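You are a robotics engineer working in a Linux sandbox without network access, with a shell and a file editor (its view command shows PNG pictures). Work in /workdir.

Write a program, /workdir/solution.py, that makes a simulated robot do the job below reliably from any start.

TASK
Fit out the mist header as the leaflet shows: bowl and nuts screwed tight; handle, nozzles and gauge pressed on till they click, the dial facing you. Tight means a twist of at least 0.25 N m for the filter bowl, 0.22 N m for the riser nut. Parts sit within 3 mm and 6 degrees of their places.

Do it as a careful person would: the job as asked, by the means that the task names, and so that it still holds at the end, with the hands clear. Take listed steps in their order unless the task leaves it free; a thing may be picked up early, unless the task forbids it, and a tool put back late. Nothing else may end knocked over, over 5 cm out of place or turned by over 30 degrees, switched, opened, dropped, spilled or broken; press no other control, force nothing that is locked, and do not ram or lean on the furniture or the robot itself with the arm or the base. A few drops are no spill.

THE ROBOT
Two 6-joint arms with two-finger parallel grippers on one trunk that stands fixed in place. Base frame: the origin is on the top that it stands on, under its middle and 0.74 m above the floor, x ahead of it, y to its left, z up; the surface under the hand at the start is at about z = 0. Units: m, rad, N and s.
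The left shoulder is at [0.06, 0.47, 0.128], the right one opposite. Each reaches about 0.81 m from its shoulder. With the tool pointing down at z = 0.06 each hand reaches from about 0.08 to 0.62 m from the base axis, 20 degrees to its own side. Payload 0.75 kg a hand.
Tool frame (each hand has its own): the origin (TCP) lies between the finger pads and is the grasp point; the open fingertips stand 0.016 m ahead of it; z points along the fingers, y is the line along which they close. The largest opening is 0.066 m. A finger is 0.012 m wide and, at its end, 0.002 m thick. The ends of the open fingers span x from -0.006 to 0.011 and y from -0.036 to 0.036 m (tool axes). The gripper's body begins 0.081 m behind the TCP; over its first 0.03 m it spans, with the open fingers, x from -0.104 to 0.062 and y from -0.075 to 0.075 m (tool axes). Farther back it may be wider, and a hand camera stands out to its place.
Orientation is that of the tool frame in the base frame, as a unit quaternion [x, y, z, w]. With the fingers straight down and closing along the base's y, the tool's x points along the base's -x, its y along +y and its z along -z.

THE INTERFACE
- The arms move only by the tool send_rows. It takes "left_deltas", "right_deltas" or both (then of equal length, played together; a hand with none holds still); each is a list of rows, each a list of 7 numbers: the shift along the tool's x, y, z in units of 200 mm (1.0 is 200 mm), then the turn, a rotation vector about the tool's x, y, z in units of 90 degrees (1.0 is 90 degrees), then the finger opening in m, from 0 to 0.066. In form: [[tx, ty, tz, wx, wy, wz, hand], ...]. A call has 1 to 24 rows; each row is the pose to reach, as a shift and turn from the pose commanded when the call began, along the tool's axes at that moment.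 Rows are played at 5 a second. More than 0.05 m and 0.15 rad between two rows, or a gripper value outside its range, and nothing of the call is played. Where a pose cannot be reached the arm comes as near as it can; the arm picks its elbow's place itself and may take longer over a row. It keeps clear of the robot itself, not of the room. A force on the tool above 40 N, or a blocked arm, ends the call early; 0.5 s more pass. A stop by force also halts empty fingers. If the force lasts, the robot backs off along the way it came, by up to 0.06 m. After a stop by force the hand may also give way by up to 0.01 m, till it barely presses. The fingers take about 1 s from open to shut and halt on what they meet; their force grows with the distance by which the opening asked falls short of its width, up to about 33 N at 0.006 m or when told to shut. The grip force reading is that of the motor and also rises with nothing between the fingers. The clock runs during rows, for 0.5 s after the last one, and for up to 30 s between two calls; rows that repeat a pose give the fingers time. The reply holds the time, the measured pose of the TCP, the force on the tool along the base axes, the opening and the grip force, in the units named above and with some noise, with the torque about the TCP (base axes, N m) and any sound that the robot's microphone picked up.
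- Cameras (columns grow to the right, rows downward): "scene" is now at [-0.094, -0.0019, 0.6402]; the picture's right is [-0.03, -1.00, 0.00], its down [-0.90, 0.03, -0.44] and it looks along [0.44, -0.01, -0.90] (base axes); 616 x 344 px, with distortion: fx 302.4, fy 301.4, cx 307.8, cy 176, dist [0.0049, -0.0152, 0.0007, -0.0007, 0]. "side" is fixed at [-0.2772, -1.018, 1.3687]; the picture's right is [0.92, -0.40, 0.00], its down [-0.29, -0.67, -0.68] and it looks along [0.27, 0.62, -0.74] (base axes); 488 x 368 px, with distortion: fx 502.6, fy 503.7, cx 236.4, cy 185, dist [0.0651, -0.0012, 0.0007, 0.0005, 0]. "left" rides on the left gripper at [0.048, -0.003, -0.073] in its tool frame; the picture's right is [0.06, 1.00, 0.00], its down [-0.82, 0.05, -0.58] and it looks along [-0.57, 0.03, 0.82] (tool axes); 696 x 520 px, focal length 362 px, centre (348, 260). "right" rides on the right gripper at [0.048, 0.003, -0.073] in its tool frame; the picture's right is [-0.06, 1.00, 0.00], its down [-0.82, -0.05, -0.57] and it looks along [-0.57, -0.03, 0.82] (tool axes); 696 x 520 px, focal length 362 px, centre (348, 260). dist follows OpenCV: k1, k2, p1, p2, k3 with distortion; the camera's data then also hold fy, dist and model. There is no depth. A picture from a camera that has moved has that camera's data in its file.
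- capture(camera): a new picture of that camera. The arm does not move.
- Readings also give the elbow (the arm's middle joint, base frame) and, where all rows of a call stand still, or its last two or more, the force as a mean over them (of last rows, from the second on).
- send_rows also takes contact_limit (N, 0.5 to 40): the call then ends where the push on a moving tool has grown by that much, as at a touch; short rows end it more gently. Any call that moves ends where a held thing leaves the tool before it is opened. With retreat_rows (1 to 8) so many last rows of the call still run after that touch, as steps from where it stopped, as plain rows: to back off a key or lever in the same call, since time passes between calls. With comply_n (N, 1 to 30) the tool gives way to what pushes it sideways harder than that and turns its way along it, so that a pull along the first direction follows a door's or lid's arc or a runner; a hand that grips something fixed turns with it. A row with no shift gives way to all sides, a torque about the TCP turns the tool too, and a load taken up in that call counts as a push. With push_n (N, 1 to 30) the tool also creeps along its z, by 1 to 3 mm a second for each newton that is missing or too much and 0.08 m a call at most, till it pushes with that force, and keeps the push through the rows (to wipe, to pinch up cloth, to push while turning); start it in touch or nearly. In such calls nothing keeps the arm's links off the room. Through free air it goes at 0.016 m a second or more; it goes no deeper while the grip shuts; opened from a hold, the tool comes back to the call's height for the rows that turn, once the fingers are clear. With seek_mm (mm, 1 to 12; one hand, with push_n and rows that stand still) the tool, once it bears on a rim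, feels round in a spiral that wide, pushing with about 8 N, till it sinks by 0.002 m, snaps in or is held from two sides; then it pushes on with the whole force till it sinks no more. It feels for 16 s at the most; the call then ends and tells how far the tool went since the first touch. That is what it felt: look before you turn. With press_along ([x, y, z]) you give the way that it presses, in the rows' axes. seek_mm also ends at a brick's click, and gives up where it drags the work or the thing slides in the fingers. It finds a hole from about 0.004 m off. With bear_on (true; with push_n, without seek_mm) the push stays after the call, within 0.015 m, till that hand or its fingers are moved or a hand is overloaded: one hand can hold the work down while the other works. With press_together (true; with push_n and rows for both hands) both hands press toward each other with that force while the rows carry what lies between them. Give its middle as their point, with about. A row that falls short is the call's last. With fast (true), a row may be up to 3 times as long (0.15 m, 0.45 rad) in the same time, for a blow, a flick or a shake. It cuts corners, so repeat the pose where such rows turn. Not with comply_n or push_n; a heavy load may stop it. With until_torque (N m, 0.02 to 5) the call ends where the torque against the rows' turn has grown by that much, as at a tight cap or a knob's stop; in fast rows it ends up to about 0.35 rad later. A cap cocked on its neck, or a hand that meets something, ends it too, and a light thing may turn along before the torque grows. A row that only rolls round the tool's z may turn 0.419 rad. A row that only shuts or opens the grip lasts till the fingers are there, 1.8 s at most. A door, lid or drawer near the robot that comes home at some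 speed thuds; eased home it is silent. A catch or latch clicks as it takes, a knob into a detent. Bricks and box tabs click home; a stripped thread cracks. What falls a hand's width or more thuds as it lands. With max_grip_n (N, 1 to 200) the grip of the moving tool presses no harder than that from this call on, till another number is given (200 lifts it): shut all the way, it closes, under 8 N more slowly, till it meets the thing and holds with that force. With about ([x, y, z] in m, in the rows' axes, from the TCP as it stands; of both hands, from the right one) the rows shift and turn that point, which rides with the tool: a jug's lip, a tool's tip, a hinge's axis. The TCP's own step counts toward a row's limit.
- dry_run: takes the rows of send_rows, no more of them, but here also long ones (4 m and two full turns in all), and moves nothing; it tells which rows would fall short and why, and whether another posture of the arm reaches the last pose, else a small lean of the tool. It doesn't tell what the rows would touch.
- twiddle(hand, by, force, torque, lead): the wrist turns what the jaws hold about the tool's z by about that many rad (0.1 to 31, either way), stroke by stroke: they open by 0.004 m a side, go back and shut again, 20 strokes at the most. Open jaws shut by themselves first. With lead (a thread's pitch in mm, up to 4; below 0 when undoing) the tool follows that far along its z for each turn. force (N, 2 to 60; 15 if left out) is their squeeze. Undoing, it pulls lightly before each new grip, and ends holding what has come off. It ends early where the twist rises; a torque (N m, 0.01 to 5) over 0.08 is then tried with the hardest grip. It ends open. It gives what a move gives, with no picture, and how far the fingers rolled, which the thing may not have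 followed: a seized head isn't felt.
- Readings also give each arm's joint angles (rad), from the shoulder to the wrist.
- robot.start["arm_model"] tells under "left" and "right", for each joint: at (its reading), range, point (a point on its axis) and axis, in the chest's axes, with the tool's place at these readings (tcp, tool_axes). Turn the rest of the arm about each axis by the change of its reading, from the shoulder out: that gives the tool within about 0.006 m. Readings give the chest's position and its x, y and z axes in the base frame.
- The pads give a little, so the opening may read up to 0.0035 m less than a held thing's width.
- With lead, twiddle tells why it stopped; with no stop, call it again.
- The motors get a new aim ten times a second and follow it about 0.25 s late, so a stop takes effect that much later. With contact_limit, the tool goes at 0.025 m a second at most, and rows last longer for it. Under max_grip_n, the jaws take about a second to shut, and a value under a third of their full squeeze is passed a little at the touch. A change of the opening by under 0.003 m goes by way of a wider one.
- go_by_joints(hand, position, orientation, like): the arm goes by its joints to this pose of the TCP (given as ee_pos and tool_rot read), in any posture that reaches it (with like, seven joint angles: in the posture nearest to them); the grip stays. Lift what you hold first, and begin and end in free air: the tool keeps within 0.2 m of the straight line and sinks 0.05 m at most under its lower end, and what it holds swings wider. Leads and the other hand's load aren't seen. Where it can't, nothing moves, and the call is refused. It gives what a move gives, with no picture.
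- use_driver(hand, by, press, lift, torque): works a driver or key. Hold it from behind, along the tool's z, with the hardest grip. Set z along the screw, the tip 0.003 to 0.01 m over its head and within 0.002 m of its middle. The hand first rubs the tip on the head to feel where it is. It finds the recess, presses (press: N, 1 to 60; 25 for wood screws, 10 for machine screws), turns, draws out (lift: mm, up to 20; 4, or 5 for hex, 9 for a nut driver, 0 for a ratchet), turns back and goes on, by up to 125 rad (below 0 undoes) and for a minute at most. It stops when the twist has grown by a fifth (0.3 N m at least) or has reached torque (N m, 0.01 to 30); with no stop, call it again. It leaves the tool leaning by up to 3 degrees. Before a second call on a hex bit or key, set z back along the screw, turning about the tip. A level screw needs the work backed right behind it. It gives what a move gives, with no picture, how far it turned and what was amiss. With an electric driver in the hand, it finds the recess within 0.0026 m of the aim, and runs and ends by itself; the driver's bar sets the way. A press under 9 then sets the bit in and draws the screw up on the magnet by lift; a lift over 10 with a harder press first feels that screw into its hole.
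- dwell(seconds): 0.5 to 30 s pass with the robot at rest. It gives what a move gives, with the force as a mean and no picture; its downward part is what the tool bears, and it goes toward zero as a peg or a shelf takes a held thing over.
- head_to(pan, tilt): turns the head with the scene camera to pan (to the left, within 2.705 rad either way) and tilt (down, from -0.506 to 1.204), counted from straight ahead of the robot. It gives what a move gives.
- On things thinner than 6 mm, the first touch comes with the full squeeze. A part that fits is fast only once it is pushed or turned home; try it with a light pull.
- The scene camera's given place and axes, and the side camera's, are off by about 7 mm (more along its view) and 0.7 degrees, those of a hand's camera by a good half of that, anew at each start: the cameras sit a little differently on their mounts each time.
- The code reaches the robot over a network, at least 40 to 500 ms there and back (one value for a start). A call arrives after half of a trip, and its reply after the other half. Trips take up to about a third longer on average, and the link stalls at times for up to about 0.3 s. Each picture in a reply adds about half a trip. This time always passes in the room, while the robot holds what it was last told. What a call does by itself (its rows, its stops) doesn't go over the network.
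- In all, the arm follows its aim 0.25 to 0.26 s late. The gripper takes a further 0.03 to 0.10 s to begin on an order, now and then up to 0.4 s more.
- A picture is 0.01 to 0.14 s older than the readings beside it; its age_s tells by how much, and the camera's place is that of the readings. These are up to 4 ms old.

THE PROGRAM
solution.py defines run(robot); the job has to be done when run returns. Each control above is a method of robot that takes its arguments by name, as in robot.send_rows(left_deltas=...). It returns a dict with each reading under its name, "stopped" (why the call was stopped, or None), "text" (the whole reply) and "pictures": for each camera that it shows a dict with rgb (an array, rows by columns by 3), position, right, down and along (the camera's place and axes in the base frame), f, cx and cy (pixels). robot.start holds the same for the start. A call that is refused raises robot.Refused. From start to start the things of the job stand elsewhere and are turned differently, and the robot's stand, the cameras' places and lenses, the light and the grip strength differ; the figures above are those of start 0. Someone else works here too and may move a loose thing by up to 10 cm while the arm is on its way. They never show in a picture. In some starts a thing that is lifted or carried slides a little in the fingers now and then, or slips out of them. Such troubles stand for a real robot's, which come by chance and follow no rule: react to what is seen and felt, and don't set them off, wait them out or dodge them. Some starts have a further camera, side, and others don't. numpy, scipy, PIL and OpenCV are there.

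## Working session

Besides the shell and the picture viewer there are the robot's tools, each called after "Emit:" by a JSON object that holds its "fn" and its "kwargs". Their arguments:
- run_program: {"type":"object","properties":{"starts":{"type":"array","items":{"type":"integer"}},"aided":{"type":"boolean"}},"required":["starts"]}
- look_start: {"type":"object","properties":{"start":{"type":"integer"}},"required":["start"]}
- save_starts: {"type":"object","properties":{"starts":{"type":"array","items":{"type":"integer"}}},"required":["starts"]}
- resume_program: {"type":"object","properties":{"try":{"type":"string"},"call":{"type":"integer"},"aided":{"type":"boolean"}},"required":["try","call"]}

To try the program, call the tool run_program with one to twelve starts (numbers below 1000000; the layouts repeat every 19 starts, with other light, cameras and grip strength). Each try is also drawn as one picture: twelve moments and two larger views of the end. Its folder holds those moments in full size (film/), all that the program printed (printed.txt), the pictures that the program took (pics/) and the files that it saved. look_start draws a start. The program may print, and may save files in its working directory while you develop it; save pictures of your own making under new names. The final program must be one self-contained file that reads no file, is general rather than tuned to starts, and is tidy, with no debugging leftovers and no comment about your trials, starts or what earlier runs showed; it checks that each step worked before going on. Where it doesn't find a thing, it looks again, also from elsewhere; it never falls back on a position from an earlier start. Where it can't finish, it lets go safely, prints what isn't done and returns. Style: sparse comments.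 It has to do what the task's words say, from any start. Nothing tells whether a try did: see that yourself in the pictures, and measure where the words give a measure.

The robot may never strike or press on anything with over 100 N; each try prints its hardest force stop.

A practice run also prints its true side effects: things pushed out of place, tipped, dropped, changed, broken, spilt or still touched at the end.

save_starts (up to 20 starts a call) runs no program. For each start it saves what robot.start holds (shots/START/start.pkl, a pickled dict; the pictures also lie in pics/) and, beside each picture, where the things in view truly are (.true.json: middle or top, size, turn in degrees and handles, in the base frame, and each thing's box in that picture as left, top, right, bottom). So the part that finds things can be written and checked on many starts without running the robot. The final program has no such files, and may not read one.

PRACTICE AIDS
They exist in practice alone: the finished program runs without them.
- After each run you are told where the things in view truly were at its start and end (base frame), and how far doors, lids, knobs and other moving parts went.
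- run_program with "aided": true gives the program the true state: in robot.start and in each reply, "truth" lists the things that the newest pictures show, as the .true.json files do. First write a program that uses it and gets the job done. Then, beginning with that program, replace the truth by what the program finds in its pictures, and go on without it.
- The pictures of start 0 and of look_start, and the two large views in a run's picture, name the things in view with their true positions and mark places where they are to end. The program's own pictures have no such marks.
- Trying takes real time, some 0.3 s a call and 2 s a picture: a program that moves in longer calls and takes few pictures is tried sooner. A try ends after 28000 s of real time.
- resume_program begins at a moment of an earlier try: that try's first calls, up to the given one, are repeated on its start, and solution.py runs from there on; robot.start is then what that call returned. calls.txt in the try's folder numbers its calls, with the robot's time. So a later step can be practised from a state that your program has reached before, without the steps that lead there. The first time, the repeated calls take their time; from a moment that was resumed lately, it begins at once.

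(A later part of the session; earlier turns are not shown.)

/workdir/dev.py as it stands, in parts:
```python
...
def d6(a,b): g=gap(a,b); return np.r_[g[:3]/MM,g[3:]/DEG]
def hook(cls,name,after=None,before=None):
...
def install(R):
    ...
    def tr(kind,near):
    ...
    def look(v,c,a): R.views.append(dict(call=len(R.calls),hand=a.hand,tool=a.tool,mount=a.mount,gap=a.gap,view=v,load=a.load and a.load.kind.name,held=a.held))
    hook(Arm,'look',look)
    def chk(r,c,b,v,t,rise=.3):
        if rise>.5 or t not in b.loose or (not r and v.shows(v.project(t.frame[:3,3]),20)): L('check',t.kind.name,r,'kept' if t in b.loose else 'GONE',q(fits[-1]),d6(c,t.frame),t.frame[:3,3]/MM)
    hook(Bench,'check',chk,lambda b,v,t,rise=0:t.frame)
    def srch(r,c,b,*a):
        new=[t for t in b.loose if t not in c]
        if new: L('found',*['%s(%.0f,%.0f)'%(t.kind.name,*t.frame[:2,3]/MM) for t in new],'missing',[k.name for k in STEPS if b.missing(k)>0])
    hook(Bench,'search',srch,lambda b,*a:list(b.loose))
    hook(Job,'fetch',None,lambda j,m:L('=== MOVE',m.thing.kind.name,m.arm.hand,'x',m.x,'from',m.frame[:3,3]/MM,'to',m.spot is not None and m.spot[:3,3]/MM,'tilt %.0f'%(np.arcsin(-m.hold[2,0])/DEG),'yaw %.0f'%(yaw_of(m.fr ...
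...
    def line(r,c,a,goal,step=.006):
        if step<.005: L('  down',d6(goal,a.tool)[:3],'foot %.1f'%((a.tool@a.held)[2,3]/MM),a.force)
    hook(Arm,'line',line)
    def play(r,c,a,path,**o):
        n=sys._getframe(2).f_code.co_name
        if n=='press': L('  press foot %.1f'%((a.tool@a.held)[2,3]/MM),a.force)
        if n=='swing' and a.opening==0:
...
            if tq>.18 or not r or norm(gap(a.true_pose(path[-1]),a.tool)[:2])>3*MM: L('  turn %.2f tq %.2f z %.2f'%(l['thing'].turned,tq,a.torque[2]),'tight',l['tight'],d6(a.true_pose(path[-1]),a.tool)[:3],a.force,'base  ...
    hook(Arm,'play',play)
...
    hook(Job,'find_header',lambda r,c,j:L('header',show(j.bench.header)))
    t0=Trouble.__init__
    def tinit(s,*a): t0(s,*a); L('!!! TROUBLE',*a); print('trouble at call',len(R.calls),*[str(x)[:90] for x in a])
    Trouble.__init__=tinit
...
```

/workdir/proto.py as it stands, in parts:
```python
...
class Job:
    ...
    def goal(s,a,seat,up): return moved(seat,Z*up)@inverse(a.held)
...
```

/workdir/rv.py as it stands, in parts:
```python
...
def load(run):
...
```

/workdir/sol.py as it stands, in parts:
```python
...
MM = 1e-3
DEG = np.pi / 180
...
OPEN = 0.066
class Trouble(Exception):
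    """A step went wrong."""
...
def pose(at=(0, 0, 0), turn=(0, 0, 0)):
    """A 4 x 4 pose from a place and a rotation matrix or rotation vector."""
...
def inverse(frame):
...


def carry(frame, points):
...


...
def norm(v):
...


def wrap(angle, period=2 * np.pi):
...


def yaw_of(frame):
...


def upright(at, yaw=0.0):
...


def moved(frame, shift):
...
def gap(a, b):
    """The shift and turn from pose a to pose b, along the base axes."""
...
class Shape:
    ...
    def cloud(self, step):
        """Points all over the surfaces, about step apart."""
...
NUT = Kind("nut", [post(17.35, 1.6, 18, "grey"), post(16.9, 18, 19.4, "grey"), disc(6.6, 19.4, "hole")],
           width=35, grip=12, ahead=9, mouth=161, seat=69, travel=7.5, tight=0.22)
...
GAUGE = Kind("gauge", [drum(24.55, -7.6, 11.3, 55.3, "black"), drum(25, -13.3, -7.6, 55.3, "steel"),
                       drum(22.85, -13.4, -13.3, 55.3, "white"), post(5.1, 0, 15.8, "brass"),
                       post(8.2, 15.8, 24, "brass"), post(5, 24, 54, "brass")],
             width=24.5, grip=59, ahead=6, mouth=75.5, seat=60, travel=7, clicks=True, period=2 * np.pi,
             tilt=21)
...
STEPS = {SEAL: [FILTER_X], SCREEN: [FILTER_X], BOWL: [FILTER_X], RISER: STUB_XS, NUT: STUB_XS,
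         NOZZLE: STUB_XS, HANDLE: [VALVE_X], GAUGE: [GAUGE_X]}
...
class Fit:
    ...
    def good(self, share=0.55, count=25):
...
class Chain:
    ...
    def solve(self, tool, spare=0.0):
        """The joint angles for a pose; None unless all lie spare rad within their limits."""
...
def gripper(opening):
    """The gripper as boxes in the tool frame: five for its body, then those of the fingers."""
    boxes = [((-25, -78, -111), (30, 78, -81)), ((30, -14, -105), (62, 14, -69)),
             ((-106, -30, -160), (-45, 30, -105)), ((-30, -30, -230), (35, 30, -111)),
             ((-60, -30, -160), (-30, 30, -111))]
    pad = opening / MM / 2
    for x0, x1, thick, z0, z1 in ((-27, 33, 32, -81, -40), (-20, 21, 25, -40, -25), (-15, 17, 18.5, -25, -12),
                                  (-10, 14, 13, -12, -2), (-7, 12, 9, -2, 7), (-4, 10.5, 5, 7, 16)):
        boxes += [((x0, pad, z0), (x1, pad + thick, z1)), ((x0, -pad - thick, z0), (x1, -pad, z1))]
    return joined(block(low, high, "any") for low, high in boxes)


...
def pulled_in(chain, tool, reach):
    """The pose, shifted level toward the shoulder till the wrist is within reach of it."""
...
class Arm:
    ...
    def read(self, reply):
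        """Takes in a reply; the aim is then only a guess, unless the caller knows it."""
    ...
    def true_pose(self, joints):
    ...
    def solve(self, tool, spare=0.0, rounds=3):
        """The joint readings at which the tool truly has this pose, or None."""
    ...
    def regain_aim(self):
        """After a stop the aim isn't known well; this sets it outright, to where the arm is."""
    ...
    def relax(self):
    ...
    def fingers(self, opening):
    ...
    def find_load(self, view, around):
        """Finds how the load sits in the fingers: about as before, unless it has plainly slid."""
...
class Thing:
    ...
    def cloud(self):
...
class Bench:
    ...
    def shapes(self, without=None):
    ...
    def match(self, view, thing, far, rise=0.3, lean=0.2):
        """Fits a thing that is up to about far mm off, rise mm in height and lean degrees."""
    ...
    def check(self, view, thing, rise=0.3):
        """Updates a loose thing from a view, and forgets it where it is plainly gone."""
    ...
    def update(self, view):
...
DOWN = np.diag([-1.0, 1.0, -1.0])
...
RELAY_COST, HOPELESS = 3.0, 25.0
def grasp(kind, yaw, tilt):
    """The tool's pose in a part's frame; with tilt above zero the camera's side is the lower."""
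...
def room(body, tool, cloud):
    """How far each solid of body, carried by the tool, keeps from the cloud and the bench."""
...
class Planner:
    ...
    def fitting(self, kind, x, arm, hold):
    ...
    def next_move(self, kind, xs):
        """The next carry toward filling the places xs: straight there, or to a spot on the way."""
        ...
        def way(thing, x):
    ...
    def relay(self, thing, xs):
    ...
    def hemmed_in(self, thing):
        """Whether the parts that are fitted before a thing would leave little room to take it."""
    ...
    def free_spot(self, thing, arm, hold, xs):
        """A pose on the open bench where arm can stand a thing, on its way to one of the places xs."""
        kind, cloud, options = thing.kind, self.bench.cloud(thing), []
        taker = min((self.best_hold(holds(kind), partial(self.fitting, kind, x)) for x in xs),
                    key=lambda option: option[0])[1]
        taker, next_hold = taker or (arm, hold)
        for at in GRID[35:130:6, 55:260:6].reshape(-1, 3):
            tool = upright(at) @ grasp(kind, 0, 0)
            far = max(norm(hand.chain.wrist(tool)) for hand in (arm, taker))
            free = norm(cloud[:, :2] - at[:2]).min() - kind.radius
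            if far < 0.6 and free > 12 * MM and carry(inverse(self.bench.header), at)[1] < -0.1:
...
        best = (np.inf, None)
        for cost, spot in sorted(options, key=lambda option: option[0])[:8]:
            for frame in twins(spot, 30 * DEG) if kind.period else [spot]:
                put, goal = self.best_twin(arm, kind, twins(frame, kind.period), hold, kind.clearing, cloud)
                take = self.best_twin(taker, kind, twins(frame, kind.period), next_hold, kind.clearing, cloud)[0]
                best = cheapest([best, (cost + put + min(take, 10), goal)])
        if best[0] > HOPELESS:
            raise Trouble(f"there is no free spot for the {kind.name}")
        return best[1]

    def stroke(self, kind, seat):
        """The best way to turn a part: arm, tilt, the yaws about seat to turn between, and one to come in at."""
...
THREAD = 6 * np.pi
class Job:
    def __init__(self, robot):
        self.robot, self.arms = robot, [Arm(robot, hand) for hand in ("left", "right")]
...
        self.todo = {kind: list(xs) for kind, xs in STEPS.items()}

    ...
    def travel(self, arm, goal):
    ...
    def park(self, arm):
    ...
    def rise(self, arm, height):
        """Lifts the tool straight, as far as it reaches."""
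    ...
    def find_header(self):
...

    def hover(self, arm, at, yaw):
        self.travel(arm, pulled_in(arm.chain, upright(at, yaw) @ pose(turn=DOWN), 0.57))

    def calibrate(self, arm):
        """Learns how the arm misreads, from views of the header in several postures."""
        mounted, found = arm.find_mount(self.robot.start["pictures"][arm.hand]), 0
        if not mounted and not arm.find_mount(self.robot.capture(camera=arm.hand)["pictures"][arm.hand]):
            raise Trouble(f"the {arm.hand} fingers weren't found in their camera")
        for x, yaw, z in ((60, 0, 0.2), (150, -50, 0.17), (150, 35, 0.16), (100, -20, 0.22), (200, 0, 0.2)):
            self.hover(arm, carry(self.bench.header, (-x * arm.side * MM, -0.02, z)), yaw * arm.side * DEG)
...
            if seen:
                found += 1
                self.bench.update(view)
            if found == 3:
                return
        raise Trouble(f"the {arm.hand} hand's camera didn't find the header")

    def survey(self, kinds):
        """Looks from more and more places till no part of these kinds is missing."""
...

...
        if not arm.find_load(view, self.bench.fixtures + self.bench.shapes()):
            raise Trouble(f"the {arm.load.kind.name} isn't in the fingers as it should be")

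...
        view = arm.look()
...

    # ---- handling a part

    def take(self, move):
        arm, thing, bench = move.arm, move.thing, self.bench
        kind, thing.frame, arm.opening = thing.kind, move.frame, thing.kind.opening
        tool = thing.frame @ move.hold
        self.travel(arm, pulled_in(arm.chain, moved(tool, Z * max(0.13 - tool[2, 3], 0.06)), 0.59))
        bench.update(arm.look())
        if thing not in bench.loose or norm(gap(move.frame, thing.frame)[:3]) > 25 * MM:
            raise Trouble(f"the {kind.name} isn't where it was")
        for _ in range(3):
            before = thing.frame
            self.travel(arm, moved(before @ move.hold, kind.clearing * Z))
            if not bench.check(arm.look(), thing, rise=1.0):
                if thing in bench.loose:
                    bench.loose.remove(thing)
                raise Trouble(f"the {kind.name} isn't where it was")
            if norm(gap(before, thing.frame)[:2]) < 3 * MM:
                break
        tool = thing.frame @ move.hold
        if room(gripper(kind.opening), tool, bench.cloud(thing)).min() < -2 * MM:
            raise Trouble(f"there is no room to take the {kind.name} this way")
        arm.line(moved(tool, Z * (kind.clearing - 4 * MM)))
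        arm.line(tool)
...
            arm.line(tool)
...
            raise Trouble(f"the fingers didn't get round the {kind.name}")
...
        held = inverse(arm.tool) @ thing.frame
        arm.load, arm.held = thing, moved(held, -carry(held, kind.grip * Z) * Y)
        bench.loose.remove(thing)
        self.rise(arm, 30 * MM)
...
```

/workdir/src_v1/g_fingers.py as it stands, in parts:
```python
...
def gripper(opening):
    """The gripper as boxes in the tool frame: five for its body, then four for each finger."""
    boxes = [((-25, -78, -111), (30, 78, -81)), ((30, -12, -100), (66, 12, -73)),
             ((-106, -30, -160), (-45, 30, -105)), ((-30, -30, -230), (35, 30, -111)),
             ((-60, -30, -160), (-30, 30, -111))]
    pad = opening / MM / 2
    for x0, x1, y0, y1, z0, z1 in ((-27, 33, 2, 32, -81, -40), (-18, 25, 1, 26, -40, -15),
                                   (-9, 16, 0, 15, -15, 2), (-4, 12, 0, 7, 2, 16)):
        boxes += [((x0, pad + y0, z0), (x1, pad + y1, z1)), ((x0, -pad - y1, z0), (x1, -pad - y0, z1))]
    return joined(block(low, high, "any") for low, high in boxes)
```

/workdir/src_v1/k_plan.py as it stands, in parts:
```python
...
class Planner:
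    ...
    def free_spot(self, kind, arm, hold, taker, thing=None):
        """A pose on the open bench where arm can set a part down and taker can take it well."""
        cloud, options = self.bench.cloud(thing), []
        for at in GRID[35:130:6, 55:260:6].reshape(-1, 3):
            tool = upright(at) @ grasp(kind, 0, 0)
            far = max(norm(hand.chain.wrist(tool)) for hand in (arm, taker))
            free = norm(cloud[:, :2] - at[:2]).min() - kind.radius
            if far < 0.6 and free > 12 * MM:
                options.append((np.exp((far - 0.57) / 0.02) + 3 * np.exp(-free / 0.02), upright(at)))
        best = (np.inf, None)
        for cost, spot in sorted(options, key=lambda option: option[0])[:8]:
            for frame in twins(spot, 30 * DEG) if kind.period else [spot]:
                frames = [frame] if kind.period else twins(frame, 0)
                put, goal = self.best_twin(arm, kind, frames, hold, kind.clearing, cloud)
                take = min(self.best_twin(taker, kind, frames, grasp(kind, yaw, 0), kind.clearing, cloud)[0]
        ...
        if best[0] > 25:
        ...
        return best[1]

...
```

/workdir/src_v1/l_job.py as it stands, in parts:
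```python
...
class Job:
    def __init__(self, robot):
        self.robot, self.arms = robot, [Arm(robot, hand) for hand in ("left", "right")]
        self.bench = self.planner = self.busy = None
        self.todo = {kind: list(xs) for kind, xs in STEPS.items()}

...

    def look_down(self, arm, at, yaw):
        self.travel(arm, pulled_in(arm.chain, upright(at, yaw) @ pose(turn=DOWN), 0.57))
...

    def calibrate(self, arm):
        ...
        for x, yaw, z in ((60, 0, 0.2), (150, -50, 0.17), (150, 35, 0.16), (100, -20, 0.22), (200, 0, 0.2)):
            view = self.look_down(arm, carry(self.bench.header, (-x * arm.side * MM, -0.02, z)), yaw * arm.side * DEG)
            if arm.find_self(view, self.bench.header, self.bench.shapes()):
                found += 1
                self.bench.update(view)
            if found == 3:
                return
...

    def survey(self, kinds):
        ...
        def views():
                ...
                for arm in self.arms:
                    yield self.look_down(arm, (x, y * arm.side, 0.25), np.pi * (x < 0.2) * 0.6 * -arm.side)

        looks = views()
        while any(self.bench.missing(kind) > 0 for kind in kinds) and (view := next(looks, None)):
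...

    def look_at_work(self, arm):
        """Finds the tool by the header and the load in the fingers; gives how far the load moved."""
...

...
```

```bash
cd /workdir && python3 - <<'E'
def sub(f,a,b):
    s=open('src/'+f).read(); assert s.count(a)==1,(f,a,s.count(a)); open('src/'+f,'w').write(s.replace(a,b))
sub('g_fingers.py','((30, -12, -100), (66, 12, -73))','((30, -14, -105), (62, 14, -69))')
sub('k_plan.py','''options.append((np.exp((far - 0.57) / 0.02) + 3 * np.exp(-free / 0.02), upright(at)))''','''cost = np.exp((far - 0.57) / 0.02) + 3 * np.exp(-free / 0.02) + np.exp((0.14 - norm(at)) / 0.03)
                options.append((cost, upright(at)))''')
s=open('src/l_job.py').read()
a=s.index('    def look_at_work(')
s=s[:a]+'''    def find_load(self, arm, view):
        if not arm.find_load(view, self.bench.fixtures + self.bench.shapes()):
            raise Trouble(f"the {arm.load.kind.name} isn't in the fingers as it should be")

    def find_self(self, arm):
        view = arm.look()
        return view, arm.find_self(view, self.bench.header, self.bench.shapes())

    # ---- handling a part

    def take(self, move):
        arm, thing, bench = move.arm, move.thing, self.bench
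        kind, thing.frame, arm.opening = thing.kind, move.frame, thing.kind.opening
        tool = thing.frame @ move.hold
        self.travel(arm, pulled_in(arm.chain, moved(tool, Z * max(0.13 - tool[2, 3], 0.06)), 0.59))
        bench.update(arm.look())
        if thing not in bench.loose or norm(gap(move.frame, thing.frame)[:3]) > 25 * MM:
            raise Trouble(f"the {kind.name} isn't where it was")
        for _ in range(3):
            before = thing.frame
            self.travel(arm, moved(before @ move.hold, kind.clearing * Z))
            if not bench.check(arm.look(), thing, rise=1.0):
                if thing in bench.loose:
                    bench.loose.remove(thing)
                raise Trouble(f"the {kind.name} isn't where it was")
            if norm(gap(before, thing.frame)[:2]) < 3 * MM:
                break
        tool = thing.frame @ move.hold
        if room(gripper(kind.opening), tool, bench.cloud(thing)).min() < -2 * MM:
            raise Trouble(f"there is no room to take the {kind.name} this way")
        arm.line(moved(tool, Z * (kind.clearing - 4 * MM)))
        arm.line(tool)
        if norm(gap(arm.tool, tool)[:3]) > 2 * MM:
            arm.line(tool)
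        if norm(gap(arm.tool, tool)[:3]) > 4 * MM:
            raise Trouble(f"the fingers didn't get round the {kind.name}")
        self.grip(arm, kind)
        held = inverse(arm.tool) @ thing.frame
        arm.load, arm.held = thing, moved(held, -carry(held, kind.grip * Z) * Y)
        bench.loose.remove(thing)
        self.rise(arm, 30 * MM)
        self.find_load(arm, arm.look())

    @staticmethod
    def grip(arm, kind):
        arm.fingers(0.0)
        if not -4 * MM < arm.gap - kind.width < 2.5 * MM:
            raise Trouble(f"the fingers didn't get hold of the {kind.name}")

    @staticmethod
    def height(arm, goal):
        return (arm.tool @ arm.held)[2, 3] - goal[2, 3]

    @staticmethod
    def carrying(arm, goal, up, aside=(0, 0)):
        """The tool's pose that has the load's foot so far above goal."""
        return moved(goal, (*aside, up)) @ inverse(arm.held)

    def let_go(self, arm, frame, among):
        thing = arm.load
        arm.relax()
        thing.frame, thing.unsure, arm.load = frame, 3.0, None
        among.append(thing)
        arm.fingers(thing.kind.opening)

    def set_down(self, arm, spot):
        """Stands the load on the bench."""
        thing = arm.load
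        self.travel(arm, self.carrying(arm, spot, 15 * MM))
        self.find_load(arm, arm.look())
        arm.line(self.carrying(arm, spot, 5 * MM))
        for depth in (3, 6, 9):
            arm.line(self.carrying(arm, spot, -depth * MM), 2 * MM)
            if self.height(arm, spot) > (2.5 - depth) * MM:
                break
        self.let_go(arm, spot, self.bench.loose)
        self.rise(arm, thing.kind.clearing)
        if not self.bench.check(arm.look(), thing):
            raise Trouble(f"the {thing.kind.name} didn't stay where it was set down")

    def line_up(self, arm, x):
        """Brings the load just over its place, as the hand's camera sees both; gives its seat."""
        kind, planned, steady = arm.load.kind, None, 0
        for _ in range(7):
            if planned is None or norm(gap(planned, arm.held) / (1, 1, 1, 15, 15, 15)) > 5 * MM:
                (cost, seat), planned, steady = self.planner.fitting(kind, x, arm, inverse(arm.held)), arm.held, 0
                if cost > HOPELESS:
                    raise Trouble(f"the {kind.name} can't be put on as it is held")
                self.travel(arm, self.carrying(arm, seat, kind.entry + 12 * MM))
            else:
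                arm.line(self.carrying(arm, seat, kind.entry + 5 * MM))
            before, (view, found) = arm.tool @ arm.held, self.find_self(arm)
            self.find_load(arm, view)
            steady += found
            if found and steady > 1 and norm(gap(before, arm.tool @ arm.held)[:3]) < 1.5 * MM:
                return seat
        raise Trouble("the hand's place over the header isn't clear")

    def lower(self, arm, seat, tries):
        """Slides the load down as far as it goes freely; where it catches, tries a little aside."""
        kind, free = arm.load.kind, arm.load.kind.travel + 2 * MM
        for n in tries:
            aside = 0.8 * MM * np.sqrt(n) * np.array([np.cos(2.4 * n), np.sin(2.4 * n)])
            if n != tries[0]:
                arm.line(self.carrying(arm, seat, self.height(arm, seat) + 4 * MM, aside))
            lag, patience = 0.0, (4 if kind is GAUGE else 6) * MM
            while (now := self.height(arm, seat)) > free and lag < patience:
                aim = max(now - 9 * MM, min(kind.travel - 3 * MM, now - patience - 1 * MM))
                arm.line(self.carrying(arm, seat, aim, aside), 4 * MM)
                lag = self.height(arm, seat) - aim
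            if now <= free:
                return True
        return False

    def press(self, arm, seat):
        """Presses the load on, harder and harder, till it clicks and is home."""
        aim = self.height(arm, seat)
        for _ in range(14):
            aim -= 3 * MM
            arm.play([arm.solve(self.carrying(arm, seat, aim))])
            if arm.force[2] > (16 if arm.clicked else 30) or self.height(arm, seat) < -5 * MM:
                break
        return arm.clicked

    def put_on(self, arm, x):
        """Brings the load to the place x, and leaves it home or resting on its thread."""
        thing, kind, arm.clicked = arm.load, arm.load.kind, False
        for tries in np.arange(16).reshape(4, 4):
            seat = self.line_up(arm, x)
            if self.lower(arm, seat, tries) and (not kind.clicks or self.press(arm, seat)):
                break
            arm.line(self.carrying(arm, seat, kind.entry + 8 * MM))
        else:
            raise Trouble(f"the {kind.name} didn't go on")
        self.let_go(arm, moved(seat, Z * kind.travel * bool(kind.tight)), self.bench.fitted)
        self.unchecked = (thing, x)
        self.rise(arm, kind.entry + 12 * MM if kind is NUT else kind.clearing)

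    def tighten(self, thing, seat):
        """Turns a part on its thread, stroke by stroke, till it is tight in two grips running."""
        kind, running, tight = thing.kind, [], 0
        arm, tilt, low, high, entrance = self.planner.stroke(kind, seat)

        def tool(yaw, up=0.0):
            return moved(seat, Z * (kind.travel * max(1 - thing.turned / THREAD, 0) + up)) @ grasp(kind, yaw, tilt)

        def swing(start, end, step=0.13, up=0.0, **options):
            yaws = np.linspace(start, end, int(abs(end - start) / step) + 2)[1:]
            return arm.play([arm.solve(tool(yaw, up)) for yaw in yaws], **options)

        yaw, above = entrance, kind.entry + 4 * MM if kind is NUT else kind.clearing
        arm.opening = kind.width + 10 * MM
        self.travel(arm, tool(yaw, above))
        self.find_self(arm)
        arm.line(tool(yaw, above - 4 * MM))
        arm.line(tool(yaw))
        while tight < 2 and thing.turned < 1.6 * THREAD:
            near = tight or thing.turned > THREAD - 0.3
            start = min(high, max(yaw + 0.7 * tight, low + 1.2)) if near else high
            swing(yaw, start)
            self.grip(arm, kind)
            yaw, offset, stopped, twist = start, gap(tool(start), arm.tool)[:2], False, 0.0
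            while yaw > low + 0.02 and twist < kind.tight + 0.09 and not stopped:
                left = THREAD - 0.25 - thing.turned
                step = min(0.02 if tight else 0.035 if left < 0.05 or near else min(1.0, left), yaw - low)
                stopped = not swing(yaw, yaw - step, 0.1, -2 * MM, **({"until_torque": 0.2} if step > 0.04 else {}))
                went = step - wrap(yaw_of(arm.tool @ inverse(tool(yaw - step))))
                yaw, thing.turned = yaw - (went if stopped else step), thing.turned + went
                twist = -arm.torque @ arm.tool[:3, 2] - np.median(running or [0.1])
                if twist < 0.08 and not stopped and not tight:
                    running.append(-arm.torque @ arm.tool[:3, 2])
                stopped |= norm(gap(tool(yaw), arm.tool)[:2] - offset) > 4 * MM
            if twist >= kind.tight + 0.09:
                tight = tight + 1 if start - yaw < 0.3 else 1
            elif start - yaw >= 0.3:
                tight = 0
            arm.relax()
            arm.fingers(kind.width + 10 * MM)
            arm.regain_aim()
        swing(yaw, entrance)
        self.rise(arm, above + 8 * MM)
        if tight < 2:
            raise Trouble(f"the {kind.name} didn't come tight")
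        thing.frame = seat

    def confirm(self, arm, thing):
        """Makes sure that a part just put on is where it should be; else it counts as loose or lost."""
        kind = thing.kind
        for again in (False, True):
            if again:
                self.look_down(arm, thing.frame[:3, 3] + (0, 0.02 * arm.side, kind.height + 0.05), 0.5 * arm.side)
            view = self.find_self(arm)[0]
            found = self.bench.match(view, thing, 2, rise=3, lean=2)
            miss = gap(*(frame @ pose(Z * kind.height / 2) for frame in (thing.frame, found.frame)))
            if found.good(0.4) and norm(miss[:3]) < 4 * MM and norm(miss[3:]) < 6 * DEG:
                return
        self.bench.fitted.remove(thing)
        self.unchecked = None
        raise Trouble(f"the {kind.name} isn't on the header as it should be")

    # ---- the steps

    def fetch(self, move):
        self.take(move)
        if move.x is None:
            self.set_down(move.arm, move.spot)
        else:
            self.put_on(move.arm, move.x)

    def fit_next(self, kind):
        if not self.unchecked:
            self.survey([kind])
            if not any(thing.kind is kind for thing in self.bench.loose):
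                raise Trouble(f"no {kind.name} was found")
            self.fetch(self.planner.next_move(kind, self.todo[kind]))
        if self.unchecked:
            thing, x = self.unchecked
            if kind.tight and thing.frame[2, 3] > kind.seat + 1 * MM:
                if not thing.turned:
                    self.confirm(self.busy, thing)
                self.tighten(thing, self.bench.seat(kind, x))
            self.confirm(self.busy, thing)
            self.todo[kind].remove(x)
            self.unchecked = None

    def make_room(self):
        """Moves a part that would be hard to get at later; tells if there was one."""
        for thing in self.bench.loose:
            if self.planner.hemmed_in(thing):
                self.fetch(self.planner.relay(thing, STEPS[thing.kind]))
                return True
        return False

    def work(self):
        for arm in self.arms:
            self.park(arm)
        self.find_header()
        for arm in self.arms:
            self.calibrate(arm)
        self.survey(STEPS)
        for _ in range(4):
            try:
                if not self.make_room():
                    break
            except Trouble:
                self.recover()
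        for kind, xs in self.todo.items():
            troubles = 0
            while xs:
                try:
                    self.fit_next(kind)
                except Trouble:
                    troubles += 1
                    if troubles > 3 + len(STEPS[kind]):
                        raise
                    self.recover()
        self.park(self.busy)

    def recover(self):
        """Frees the working hand after trouble, and takes it up out of the way."""
        for _ in range(3):
            arm = self.busy
            if arm is None:
                return
            try:
                self.planner.shunned.append((arm, arm.tool))
                arm.regain_aim()
                if arm.load:
                    self.rise(arm, 30 * MM)
                    thing = arm.load
                    self.set_down(arm, self.planner.free_spot(thing, arm, inverse(arm.held), STEPS[thing.kind]))
                else:
                    arm.fingers(min(max(arm.opening, arm.gap + 12 * MM), OPEN))
                    self.rise(arm, 80 * MM)
                return
            except Trouble:
                continue


def run(robot):
    job = Job(robot)
    try:
        job.work()
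    except Trouble as trouble:
        print("Stopped:", trouble)
'''
s=s.replace("self.bench = self.planner = self.busy = None","self.bench = self.planner = self.busy = self.unchecked = None")
s=s.replace("""        self.travel(arm, pulled_in(arm.chain, upright(at, yaw) @ pose(turn=DOWN), 0.57))
        return arm.look()
""","""        self.travel(arm, pulled_in(arm.chain, upright(at, yaw) @ pose(turn=DOWN), 0.57))
""")
s=s.replace("""            view = self.look_down(arm, carry(self.bench.header, (-x * arm.side * MM, -0.02, z)), yaw * arm.side * DEG)
            if arm.find_self(view, self.bench.header, self.bench.shapes()):
                found += 1
""","""            self.look_down(arm, carry(self.bench.header, (-x * arm.side * MM, -0.02, z)), yaw * arm.side * DEG)
            view, seen = self.find_self(arm)
            if seen:
                found += 1
""")
s=s.replace("""                    yield self.look_down(arm, (x, y * arm.side, 0.25), np.pi * (x < 0.2) * 0.6 * -arm.side)
""","""                    self.look_down(arm, (x, y * arm.side, 0.25), np.pi * (x < 0.2) * 0.6 * -arm.side)
                    yield arm.look()
""").replace("self.look_down(","self.hover(").replace("def look_down(","def hover(")
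open('src/l_job.py','w').write(s)

s=open('dev.py').read()
a=s.index("    hook(Planner,'next_move'"); b=s.index("    hook(Job,'find_header'")
s=s[:a]+'''    hook(Job,'fetch',None,lambda j,m:L('=== MOVE',m.thing.kind.name,m.arm.hand,'x',m.x,'from',m.frame[:3,3]/MM,'to',m.spot is not None and m.spot[:3,3]/MM,'tilt %.0f'%(np.arcsin(-m.hold[2,0])/DEG),'yaw %.0f'%(yaw_of(m.frame@m.hold)/DEG)))
    hook(Planner,'stroke',lambda r,c,*a:L('stroke',r[0].hand,'%.0f'%(r[1]/DEG),np.array(r[2:])))
    def line(r,c,a,goal,step=.006):
        if step<.005: L('  down',d6(goal,a.tool)[:3],'foot %.1f'%((a.tool@a.held)[2,3]/MM),a.force)
    hook(Arm,'line',line)
    def play(r,c,a,path,**o):
        n=sys._getframe(2).f_code.co_name
        if n=='press': L('  press foot %.1f'%((a.tool@a.held)[2,3]/MM),a.force)
        if n=='swing' and a.opening==0:
            l=sys._getframe(3).f_locals; tq=-a.torque@a.tool[:3,2]
            if tq>.18 or not r or norm(gap(a.true_pose(path[-1]),a.tool)[:2])>3*MM: L('  turn %.2f tq %.2f z %.2f'%(l['thing'].turned,tq,a.torque[2]),'tight',l['tight'],d6(a.true_pose(path[-1]),a.tool)[:3],a.force,'base %.2f'%np.median(l['running'] or [.1]))
    hook(Arm,'play',play)
    hook(Job,'tighten',lambda r,c,j,t,s:L('screwed %.2f'%t.turned))
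    def mt(r,c,b,v,t,*a,**k):
        if sys._getframe(2).f_code.co_name=='confirm': L('confirm',t.kind.name,q(r),d6(*(f@pose(Z*t.kind.height/2) for f in(t.frame,r.frame))),tr(t.kind,t.frame))
    hook(Bench,'match',mt)
'''+s[b:]
open('dev.py','w').write(s)
E
python3 build.py && python3 -m pyflakes sol.py 2>/dev/null; python3 plan1.py 2 3
```

```text
2: sea:l-0 scr:l-0 bow:l-0(l0,5.8) ris:r-0 ris:r-0 ris:r7 nut:r-0(r0,2.0) nut:r7(r-7,3.9) nut:r-7(r7,3.9) noz:r-0 noz:r-0 noz:r7 han:l-0 gau:l14  29
3: sea:l-0 scr:l-0 bow:l-0(l0,5.9) ris:l7 ris:r14 ris:l14 nut:l7(l7,3.9) nut:r14(r14,2.8) nut:l21(l-14,1.1) noz:r14 noz:l14 noz:r-28 han:l-0 gau:l14  36
```

```bash
cd /workdir && ls && wc -l src/*.py dev.py && cat src/a_geom.py src/b_shape.py src/c_parts.py
```

```text
Hs.pkl
__pycache__
a.txt
b.txt
ba0.pkl
ba0.py
body.py
build.py
bundle.py
cal2.py
cal3.py
calfing.py
calfing2.py
calhdr.py
calhdr2.py
calparts.py
col.py
data.py
dev.py
exp1.py
exp2.py
fake.py
fing.pkl
fr.py
h.txt
hdr.pkl
hdrviews.pkl
hdrviews.py
kin.pkl
kin1.py
kin2.py
kin3.py
lag.py
lag2.py
lag3.py
lag4.py
lag5.py
lagrows.pkl
mode
mont.py
partviews.pkl
partviews.py
pics
plan0.py
plan1.py
plot.py
proto.py
rec.py
runs
rv.py
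shots
sol.py
solution.py
src
src_old
src_v1
start0
surv.py
t1.py
t2.py
t3.py
t4.py
t5.py
t6.py
t7.py
t8.py
truth.py
view
viz.py
   91 src/a_geom.py
  161 src/b_shape.py
   85 src/c_parts.py
  159 src/d_view.py
   65 src/e_fit.py
   95 src/f_kin.py
   53 src/g_fingers.py
  123 src/h_find.py
  182 src/i_arm.py
  124 src/j_bench.py
  250 src/k_plan.py
  369 src/l_job.py
   65 dev.py
 1822 total
"""Fits out the mist header: seal, screen, bowl, risers, nuts, nozzles, handle and gauge."""
from functools import lru_cache, partial
from itertools import permutations, product

import cv2
import numpy as np
from scipy.spatial.transform import Rotation

MM = 1e-3
DEG = np.pi / 180
X, Y, Z = np.eye(3)
OPEN = 0.066


class Trouble(Exception):
    """A step went wrong."""


# ---------------------------------------------------------------- geometry

def pose(at=(0, 0, 0), turn=(0, 0, 0)):
    """A 4 x 4 pose from a place and a rotation matrix or rotation vector."""
    turn = np.asarray(turn, float)
    out = np.eye(4)
    out[:3, :3] = turn if turn.ndim == 2 else cv2.Rodrigues(turn)[0]
    out[:3, 3] = at
    return out


def inverse(frame):
    return pose(-frame[:3, :3].T @ frame[:3, 3], frame[:3, :3].T)


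def carry(frame, points):
    return np.asarray(points, float) @ frame[:3, :3].T + frame[:3, 3]


def rotvec(frame):
    return Rotation.from_matrix(frame[:3, :3]).as_rotvec()


def unit(v):
    v = np.asarray(v, float)
    return v / np.maximum(np.linalg.norm(v, axis=-1, keepdims=True), 1e-12)


def norm(v):
    return np.linalg.norm(v, axis=-1)


def wrap(angle, period=2 * np.pi):
    return (angle + period / 2) % period - period / 2


def yaw_of(frame):
    return np.arctan2(frame[1, 0], frame[0, 0])


def upright(at, yaw=0.0):
    return pose(at, (0, 0, yaw))


def moved(frame, shift):
    return pose(frame[:3, 3] + shift, frame[:3, :3])


def twist(shift, turn, about):
    """The motion that turns about a point and then shifts."""
    out = pose(turn=turn)
    out[:3, 3] = about - out[:3, :3] @ about + shift
    return out


def nudged(frame, step):
    return twist(step[:3], step[3:], frame[:3, 3]) @ frame


def gap(a, b):
    """The shift and turn from pose a to pose b, along the base axes."""
    return np.r_[b[:3, 3] - a[:3, 3], rotvec(b @ inverse(a))]


def between(a, b, share):
    step = rotvec(inverse(a) @ b) * share
    return pose(a[:3, 3] + share * (b[:3, 3] - a[:3, 3]), a[:3, :3] @ pose(turn=step)[:3, :3])


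def cheapest(options, default=(np.inf, None)):
    return min(options, key=lambda option: option[0], default=default)


# ---------------------------------------------------------------- shapes

# Typical colours, in a light that shows the bench as "wood". No edge beside "any" is used.
COLOURS = {
    "wood": (158, 118, 78), "white": (185, 163, 144), "bore": (70, 66, 62),
    "black": (47, 40, 35), "hole": (15, 14, 13), "grey": (102, 94, 88),
    "slate": (72, 62, 54), "brass": (150, 108, 45), "screw": (62, 52, 42),
    "green": (58, 108, 52), "red": (150, 52, 42), "orange": (180, 92, 52),
    "blue": (55, 70, 103), "mesh": (101, 88, 77), "glass": (120, 108, 96),
    "steel": (135, 122, 112), "any": (0, 0, 0),
}
PAINT = {name: i for i, name in enumerate(COLOURS)}
PALETTE = np.array(list(COLOURS.values()), np.float32)
ALONG_X = np.array([[0, 0, 1], [1, 0, 0], [0, 1, 0]], float)
ALONG_Y = np.array([[0, 1, 0], [0, 0, 1], [1, 0, 0]], float)


class Shape:
    """A set of cylinders and boxes; each has a frame, half sizes, and paints for side and ends."""

    def __init__(self, frames=(), halves=(), boxy=(), paints=()):
        self.frames = np.array(frames, float).reshape(-1, 4, 4)
        self.halves = np.array(halves, float).reshape(-1, 3)
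        self.boxy = np.array(boxy, bool)
        self.paints = np.array(paints, int).reshape(-1, 2)

    def __len__(self):
        return len(self.boxy)

    def __add__(self, other):
        return Shape(*(np.concatenate(pair) for pair in zip(self.fields(), other.fields())))

    def fields(self):
        return self.frames, self.halves, self.boxy, self.paints

    def at(self, frame):
        return Shape(frame @ self.frames, self.halves, self.boxy, self.paints)

    def blank(self):
        return Shape(self.frames, self.halves, self.boxy, np.full_like(self.paints, PAINT["any"]))

    def cast(self, origin, rays, shrink=0.0):
        """How far each ray goes till it hits, the paint there, and which solid that is."""
        turn = self.frames[:, :3, :3]
        o = np.einsum("nij,ni->nj", turn, origin - self.frames[:, :3, 3])[:, None]
        d = rays @ turn + 1e-12
        half = np.maximum(self.halves - shrink, 1e-6)[:, None]
        middle, reach = -o / d, np.abs(half / d)
        enter, leave = middle - reach, middle + reach
        a = d[..., 0] ** 2 + d[..., 1] ** 2
        b = d[..., 0] * o[..., 0] + d[..., 1] * o[..., 1]
        root = b * b - a * (o[..., 0] ** 2 + o[..., 1] ** 2 - half[..., 0] ** 2)
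        chord = np.where(root > 0, np.sqrt(np.abs(root)) / a, -1.0)
        boxy = self.boxy[:, None]
        side_in = np.where(boxy, np.maximum(enter[..., 0], enter[..., 1]), -b / a - chord)
        side_out = np.where(boxy, np.minimum(leave[..., 0], leave[..., 1]), -b / a + chord)
        first = np.maximum(side_in, enter[..., 2])
        first[(first > np.minimum(side_out, leave[..., 2])) | (first < 0)] = np.inf
        solid, ray = first.argmin(0), np.arange(len(rays))
        depth = first[solid, ray]
        paint = self.paints[solid, (enter[solid, ray, 2] > side_in[solid, ray]).astype(int)]
        return depth, np.where(np.isfinite(depth), paint, PAINT["wood"]), solid

    def edges(self, eye, step):
        """Points on all rims, corners and outlines as seen from eye, their tangents and solids."""
        points, tangents, solids = [], [], []
        for i, (frame, half, boxy, paints) in enumerate(zip(*self.fields())):
            if (paints == PAINT["any"]).all():
                continue
            p, t = box_edges(half, step) if boxy else cylinder_edges(
                half, carry(inverse(frame), eye), step)
            points.append(carry(frame, p))
            tangents.append(t @ frame[:3, :3].T)
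            solids.append(np.full(len(p), i))
        return np.concatenate(points), np.concatenate(tangents), np.concatenate(solids)

    def cloud(self, step):
        """Points all over the surfaces, about step apart."""
        points = [np.zeros((0, 3))]
        for frame, half, boxy, _ in zip(*self.fields()):
            runs = [np.linspace(-1, 1, int(2 * h / step) + (2 if boxy or i == 2 else 3)) for i, h in enumerate(half)]
            grid = np.stack(np.meshgrid(*runs), -1).reshape(-1, 3)
            grid = grid[np.abs(grid).max(1) == 1]
            if not boxy:
                grid[:, :2] = unit(grid[:, :2]) * np.abs(grid[:, :2]).max(1, keepdims=True)
            points.append(carry(frame, grid * half))
        return np.concatenate(points)

    def distances(self, points):
        """The distance from each solid to each point, below zero inside."""
        local = np.abs((points[None] - self.frames[:, None, :3, 3]) @ self.frames[:, :3, :3])
        out = local - self.halves[:, None]
        rounded = ~self.boxy
        out[rounded, :, 0] = norm(local[rounded, :, :2]) - self.halves[rounded, :1]
        out[rounded, :, 1] = -1.0
        return norm(np.maximum(out, 0)) + np.minimum(out.max(-1), 0)


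def spread(half, step):
    count = max(int(2 * half / step), 1) if half > 0.4 * step else 0
    return (np.arange(count) + 0.5) / max(count, 1) * 2 * half - half


def box_edges(half, step):
    points, tangents = [], []
    for axis in np.eye(3):
        u, v = np.roll(axis, 1), np.roll(axis, 2)
        run = spread(half @ axis, step)[:, None] * axis
        for corner in (u + v, u - v, v - u, -u - v):
            points.append(run + corner * half)
            tangents.append(np.tile(axis, (len(run), 1)))
    return np.concatenate(points), np.concatenate(tangents)


def cylinder_edges(half, eye, step):
    radius, _, height = half
    angle = np.linspace(0, 2 * np.pi, max(int(2 * np.pi * radius / step), 8), endpoint=False)
    ring = np.stack([np.cos(angle), np.sin(angle), 0 * angle], 1)
    ends = (height, -height) if height > 0.2 * MM else (height,)
    points = [ring * radius + end * Z for end in ends]
    tangents = [np.cross(Z, ring)] * len(ends)
    if norm(eye[:2]) > 1.02 * radius:
        run = spread(height, step)[:, None] * Z
        for side in (-1, 1):
            a = np.arctan2(eye[1], eye[0]) + side * np.arccos(radius / norm(eye[:2]))
            points.append(run + radius * np.array([np.cos(a), np.sin(a), 0]))
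            tangents.append(np.tile(Z, (len(run), 1)))
    return np.concatenate(points), np.concatenate(tangents)


def solid(middle, turn, half, boxy, side, ends):
    return Shape([pose(np.array(middle) * MM, turn)], [np.array(half) * MM], [boxy],
                 [(PAINT[side], PAINT[ends or side])])


def post(radius, z0, z1, side, ends=None, x=0, y=0):
    """An upright cylinder; sizes in mm, as in the helpers below."""
    return solid((x, y, (z0 + z1) / 2), np.eye(3), (radius, radius, (z1 - z0) / 2), False, side, ends)


def disc(radius, z, paint, x=0, y=0):
    return post(radius, z - 0.05, z + 0.05, paint, x=x, y=y)


def pipe(radius, x0, x1, z, side, ends=None):
    return solid(((x0 + x1) / 2, 0, z), ALONG_X, (radius, radius, (x1 - x0) / 2), False, side, ends)


def drum(radius, y0, y1, z, side, ends=None):
    return solid((0, (y0 + y1) / 2, z), ALONG_Y, (radius, radius, (y1 - y0) / 2), False, side, ends)


def block(low, high, side, ends=None):
    low, high = np.array(low, float), np.array(high, float)
    return solid((low + high) / 2, np.eye(3), (high - low) / 2, True, side, ends)


def joined(shapes):
    return sum(shapes, Shape())


# ---------------------------------------------------------------- the header and its parts

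# The header's frame: origin on the bench under its middle, x along the pipe, y away from the robot.
VALVE_X, FILTER_X, GAUGE_X, STUB_XS, PIPE_Z = -190, -105, -25, (50, 120, 190), 42


def header_shape():
    solids = [
        block((-245, -45, 0), (245, 45, 18), "wood"), pipe(13.75, -222, 219, PIPE_Z, "white"),
        pipe(16.15, -247.5, -222, PIPE_Z, "brass"), pipe(16.65, 216.8, 237.8, PIPE_Z, "white"),
        pipe(19.2, VALVE_X - 25.2, VALVE_X + 25.2, PIPE_Z, "white"),
        post(12.75, PIPE_Z, 66.4, "white", x=VALVE_X),
        block((VALVE_X - 4, -2.8, 66.4), (VALVE_X + 4, 2.8, 78.5), "brass"),
        post(26.6, 18, 40, "any", x=FILTER_X), post(27.65, 40, 63.7, "black", x=FILTER_X),
        post(20.2, 63.7, 79.4, "black", x=FILTER_X), post(19.75, 63.7, 81.4, "black", x=FILTER_X),
        disc(13.4, 81.4, "hole", x=FILTER_X), post(12.3, PIPE_Z, 60.2, "white", x=GAUGE_X),
        post(10.8, 60.2, 75.5, "brass", x=GAUGE_X), disc(6.6, 75.5, "bore", x=GAUGE_X)]
    solids += [pipe(16.7, x - 20.1, x + 20.1, PIPE_Z, "white") for x in (GAUGE_X, *STUB_XS)]
    for x in STUB_XS:
        solids += [post(12.1, PIPE_Z, 76.3, "white", x=x), post(11.45, PIPE_Z, 79.55, "white", x=x),
                   disc(6.4, 79.55, "bore", x=x)]
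    for x in (-149, 12, 155):
        solids += [pipe(15.2, x - 5.8, x + 5.8, PIPE_Z, "grey"),
                   block((x - 5.1, -25.4, 18), (x + 5.1, 25.4, 29.4), "slate")]
    solids += [disc(3.95, 18.3, "screw", x, y) for x in (-232.1, 232.1) for y in (-32.1, 32.1)]
    return joined(solids)


HEADER = header_shape()


class Kind:
    """A kind of part. Its frame has the origin under its foot and z up, as it is fitted.

    The fingers take it width wide at the height grip, with the point that lies ahead of the TCP.
    It waits with its foot at the height stand. On the header its foot comes to the first edge at
    the height mouth, and slides freely till it is travel short of its seat. All in mm.
    """

    def __init__(self, name, solids, width, grip, ahead, mouth, seat, travel=0, stand=0,
                 clicks=False, tight=0.0, period=0.0, tilt=0):
        self.name, self.shape = name, joined(solids)
        self.clicks, self.tight, self.period, self.tilt = clicks, tight, period, tilt * DEG
        self.width, self.grip, self.ahead, self.mouth, self.seat, self.travel, self.stand = np.array(
            [width, grip, ahead, mouth, seat, travel, stand]) * MM
        self.cloud = self.shape.cloud(12 * MM)
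        self.height, self.radius = self.cloud[:, 2].max(), norm(self.cloud[:, :2]).max()
        self.opening = min(self.width + 16 * MM, OPEN)
        self.clearing = self.height - self.grip - self.ahead + 24 * MM
        self.entry = self.mouth - self.seat


SEAL = Kind("seal", [post(26.95, 1.7, 4.3, "orange"), disc(21, 4.3, "wood")],
            width=54, grip=2.5, ahead=13.5, mouth=81.4, seat=63.7, travel=4, stand=18)
SCREEN = Kind("screen", [post(12.55, 1.5, 11.5, "blue"), post(12.05, 11.5, 69.1, "mesh"),
                         post(12.55, 69.1, 77, "blue"), disc(9.3, 77, "hole")],
              width=25, grip=66, ahead=5, mouth=81.4, seat=64, travel=1)
BOWL = Kind("bowl", [post(26.85, 1.4, 24.6, "black"), post(24.5, 24.6, 76.4, "glass"),
                     post(21, 76.4, 84.6, "glass")],
            width=49, grip=50, ahead=5, mouth=142, seat=69, travel=10, tight=0.25)
RISER = Kind("riser", [post(5.9, 0, 14.9, "black"), post(11, 14.9, 17.8, "black"),
                       post(5.9, 17.8, 84.5, "black"), post(4.3, 84.5, 92.4, "black"),
                       post(3.05, 92.4, 95.2, "black")],
             width=12, grip=72, ahead=5, mouth=79.55, seat=66, travel=1, stand=8)
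NUT = Kind("nut", [post(17.35, 1.6, 18, "grey"), post(16.9, 18, 19.4, "grey"), disc(6.6, 19.4, "hole")],
           width=35, grip=12, ahead=9, mouth=161, seat=69, travel=7.5, tight=0.22)
NOZZLE = Kind("nozzle", [post(9.33, 0.9, 18.6, "green"), post(1.6, 18.6, 29.7, "green"),
                         post(8.35, 29.7, 32.1, "green")],
              width=19, grip=12, ahead=8, mouth=161, seat=150.5, travel=7, clicks=True)
HANDLE = Kind("handle", [block((-29.7, -6.6, 1), (29.7, 6.6, 20), "red")],
              width=14, grip=13, ahead=10, mouth=78.5, seat=66, travel=6, clicks=True, period=np.pi)
GAUGE = Kind("gauge", [drum(24.55, -7.6, 11.3, 55.3, "black"), drum(25, -13.3, -7.6, 55.3, "steel"),
                       drum(22.85, -13.4, -13.3, 55.3, "white"), post(5.1, 0, 15.8, "brass"),
                       post(8.2, 15.8, 24, "brass"), post(5, 24, 54, "brass")],
             width=24.5, grip=59, ahead=6, mouth=75.5, seat=60, travel=7, clicks=True, period=2 * np.pi,
             tilt=21)

# The leaflet's steps, in order: a kind of part and where along the pipe they go.
STEPS = {SEAL: [FILTER_X], SCREEN: [FILTER_X], BOWL: [FILTER_X], RISER: STUB_XS, NUT: STUB_XS,
         NOZZLE: STUB_XS, HANDLE: [VALVE_X], GAUGE: [GAUGE_X]}

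# The leaflet leans back from the line of its foot. The robot's body is its mast and the arms' feet.
LEAFLET = block((-210, 0, 0), (210, 3, 297), "white").at(pose(turn=-26.8 * DEG * X))
BODY = joined([post(radius, 0, top, "any", x=60, y=y) for y in (470, -470) for radius, top in ((110, 15), (78, 160))]
              + [post(60, 0, 65, "any", x=-5), post(36, 50, 400, "any").at(pose(turn=-18 * DEG * Y))])
```

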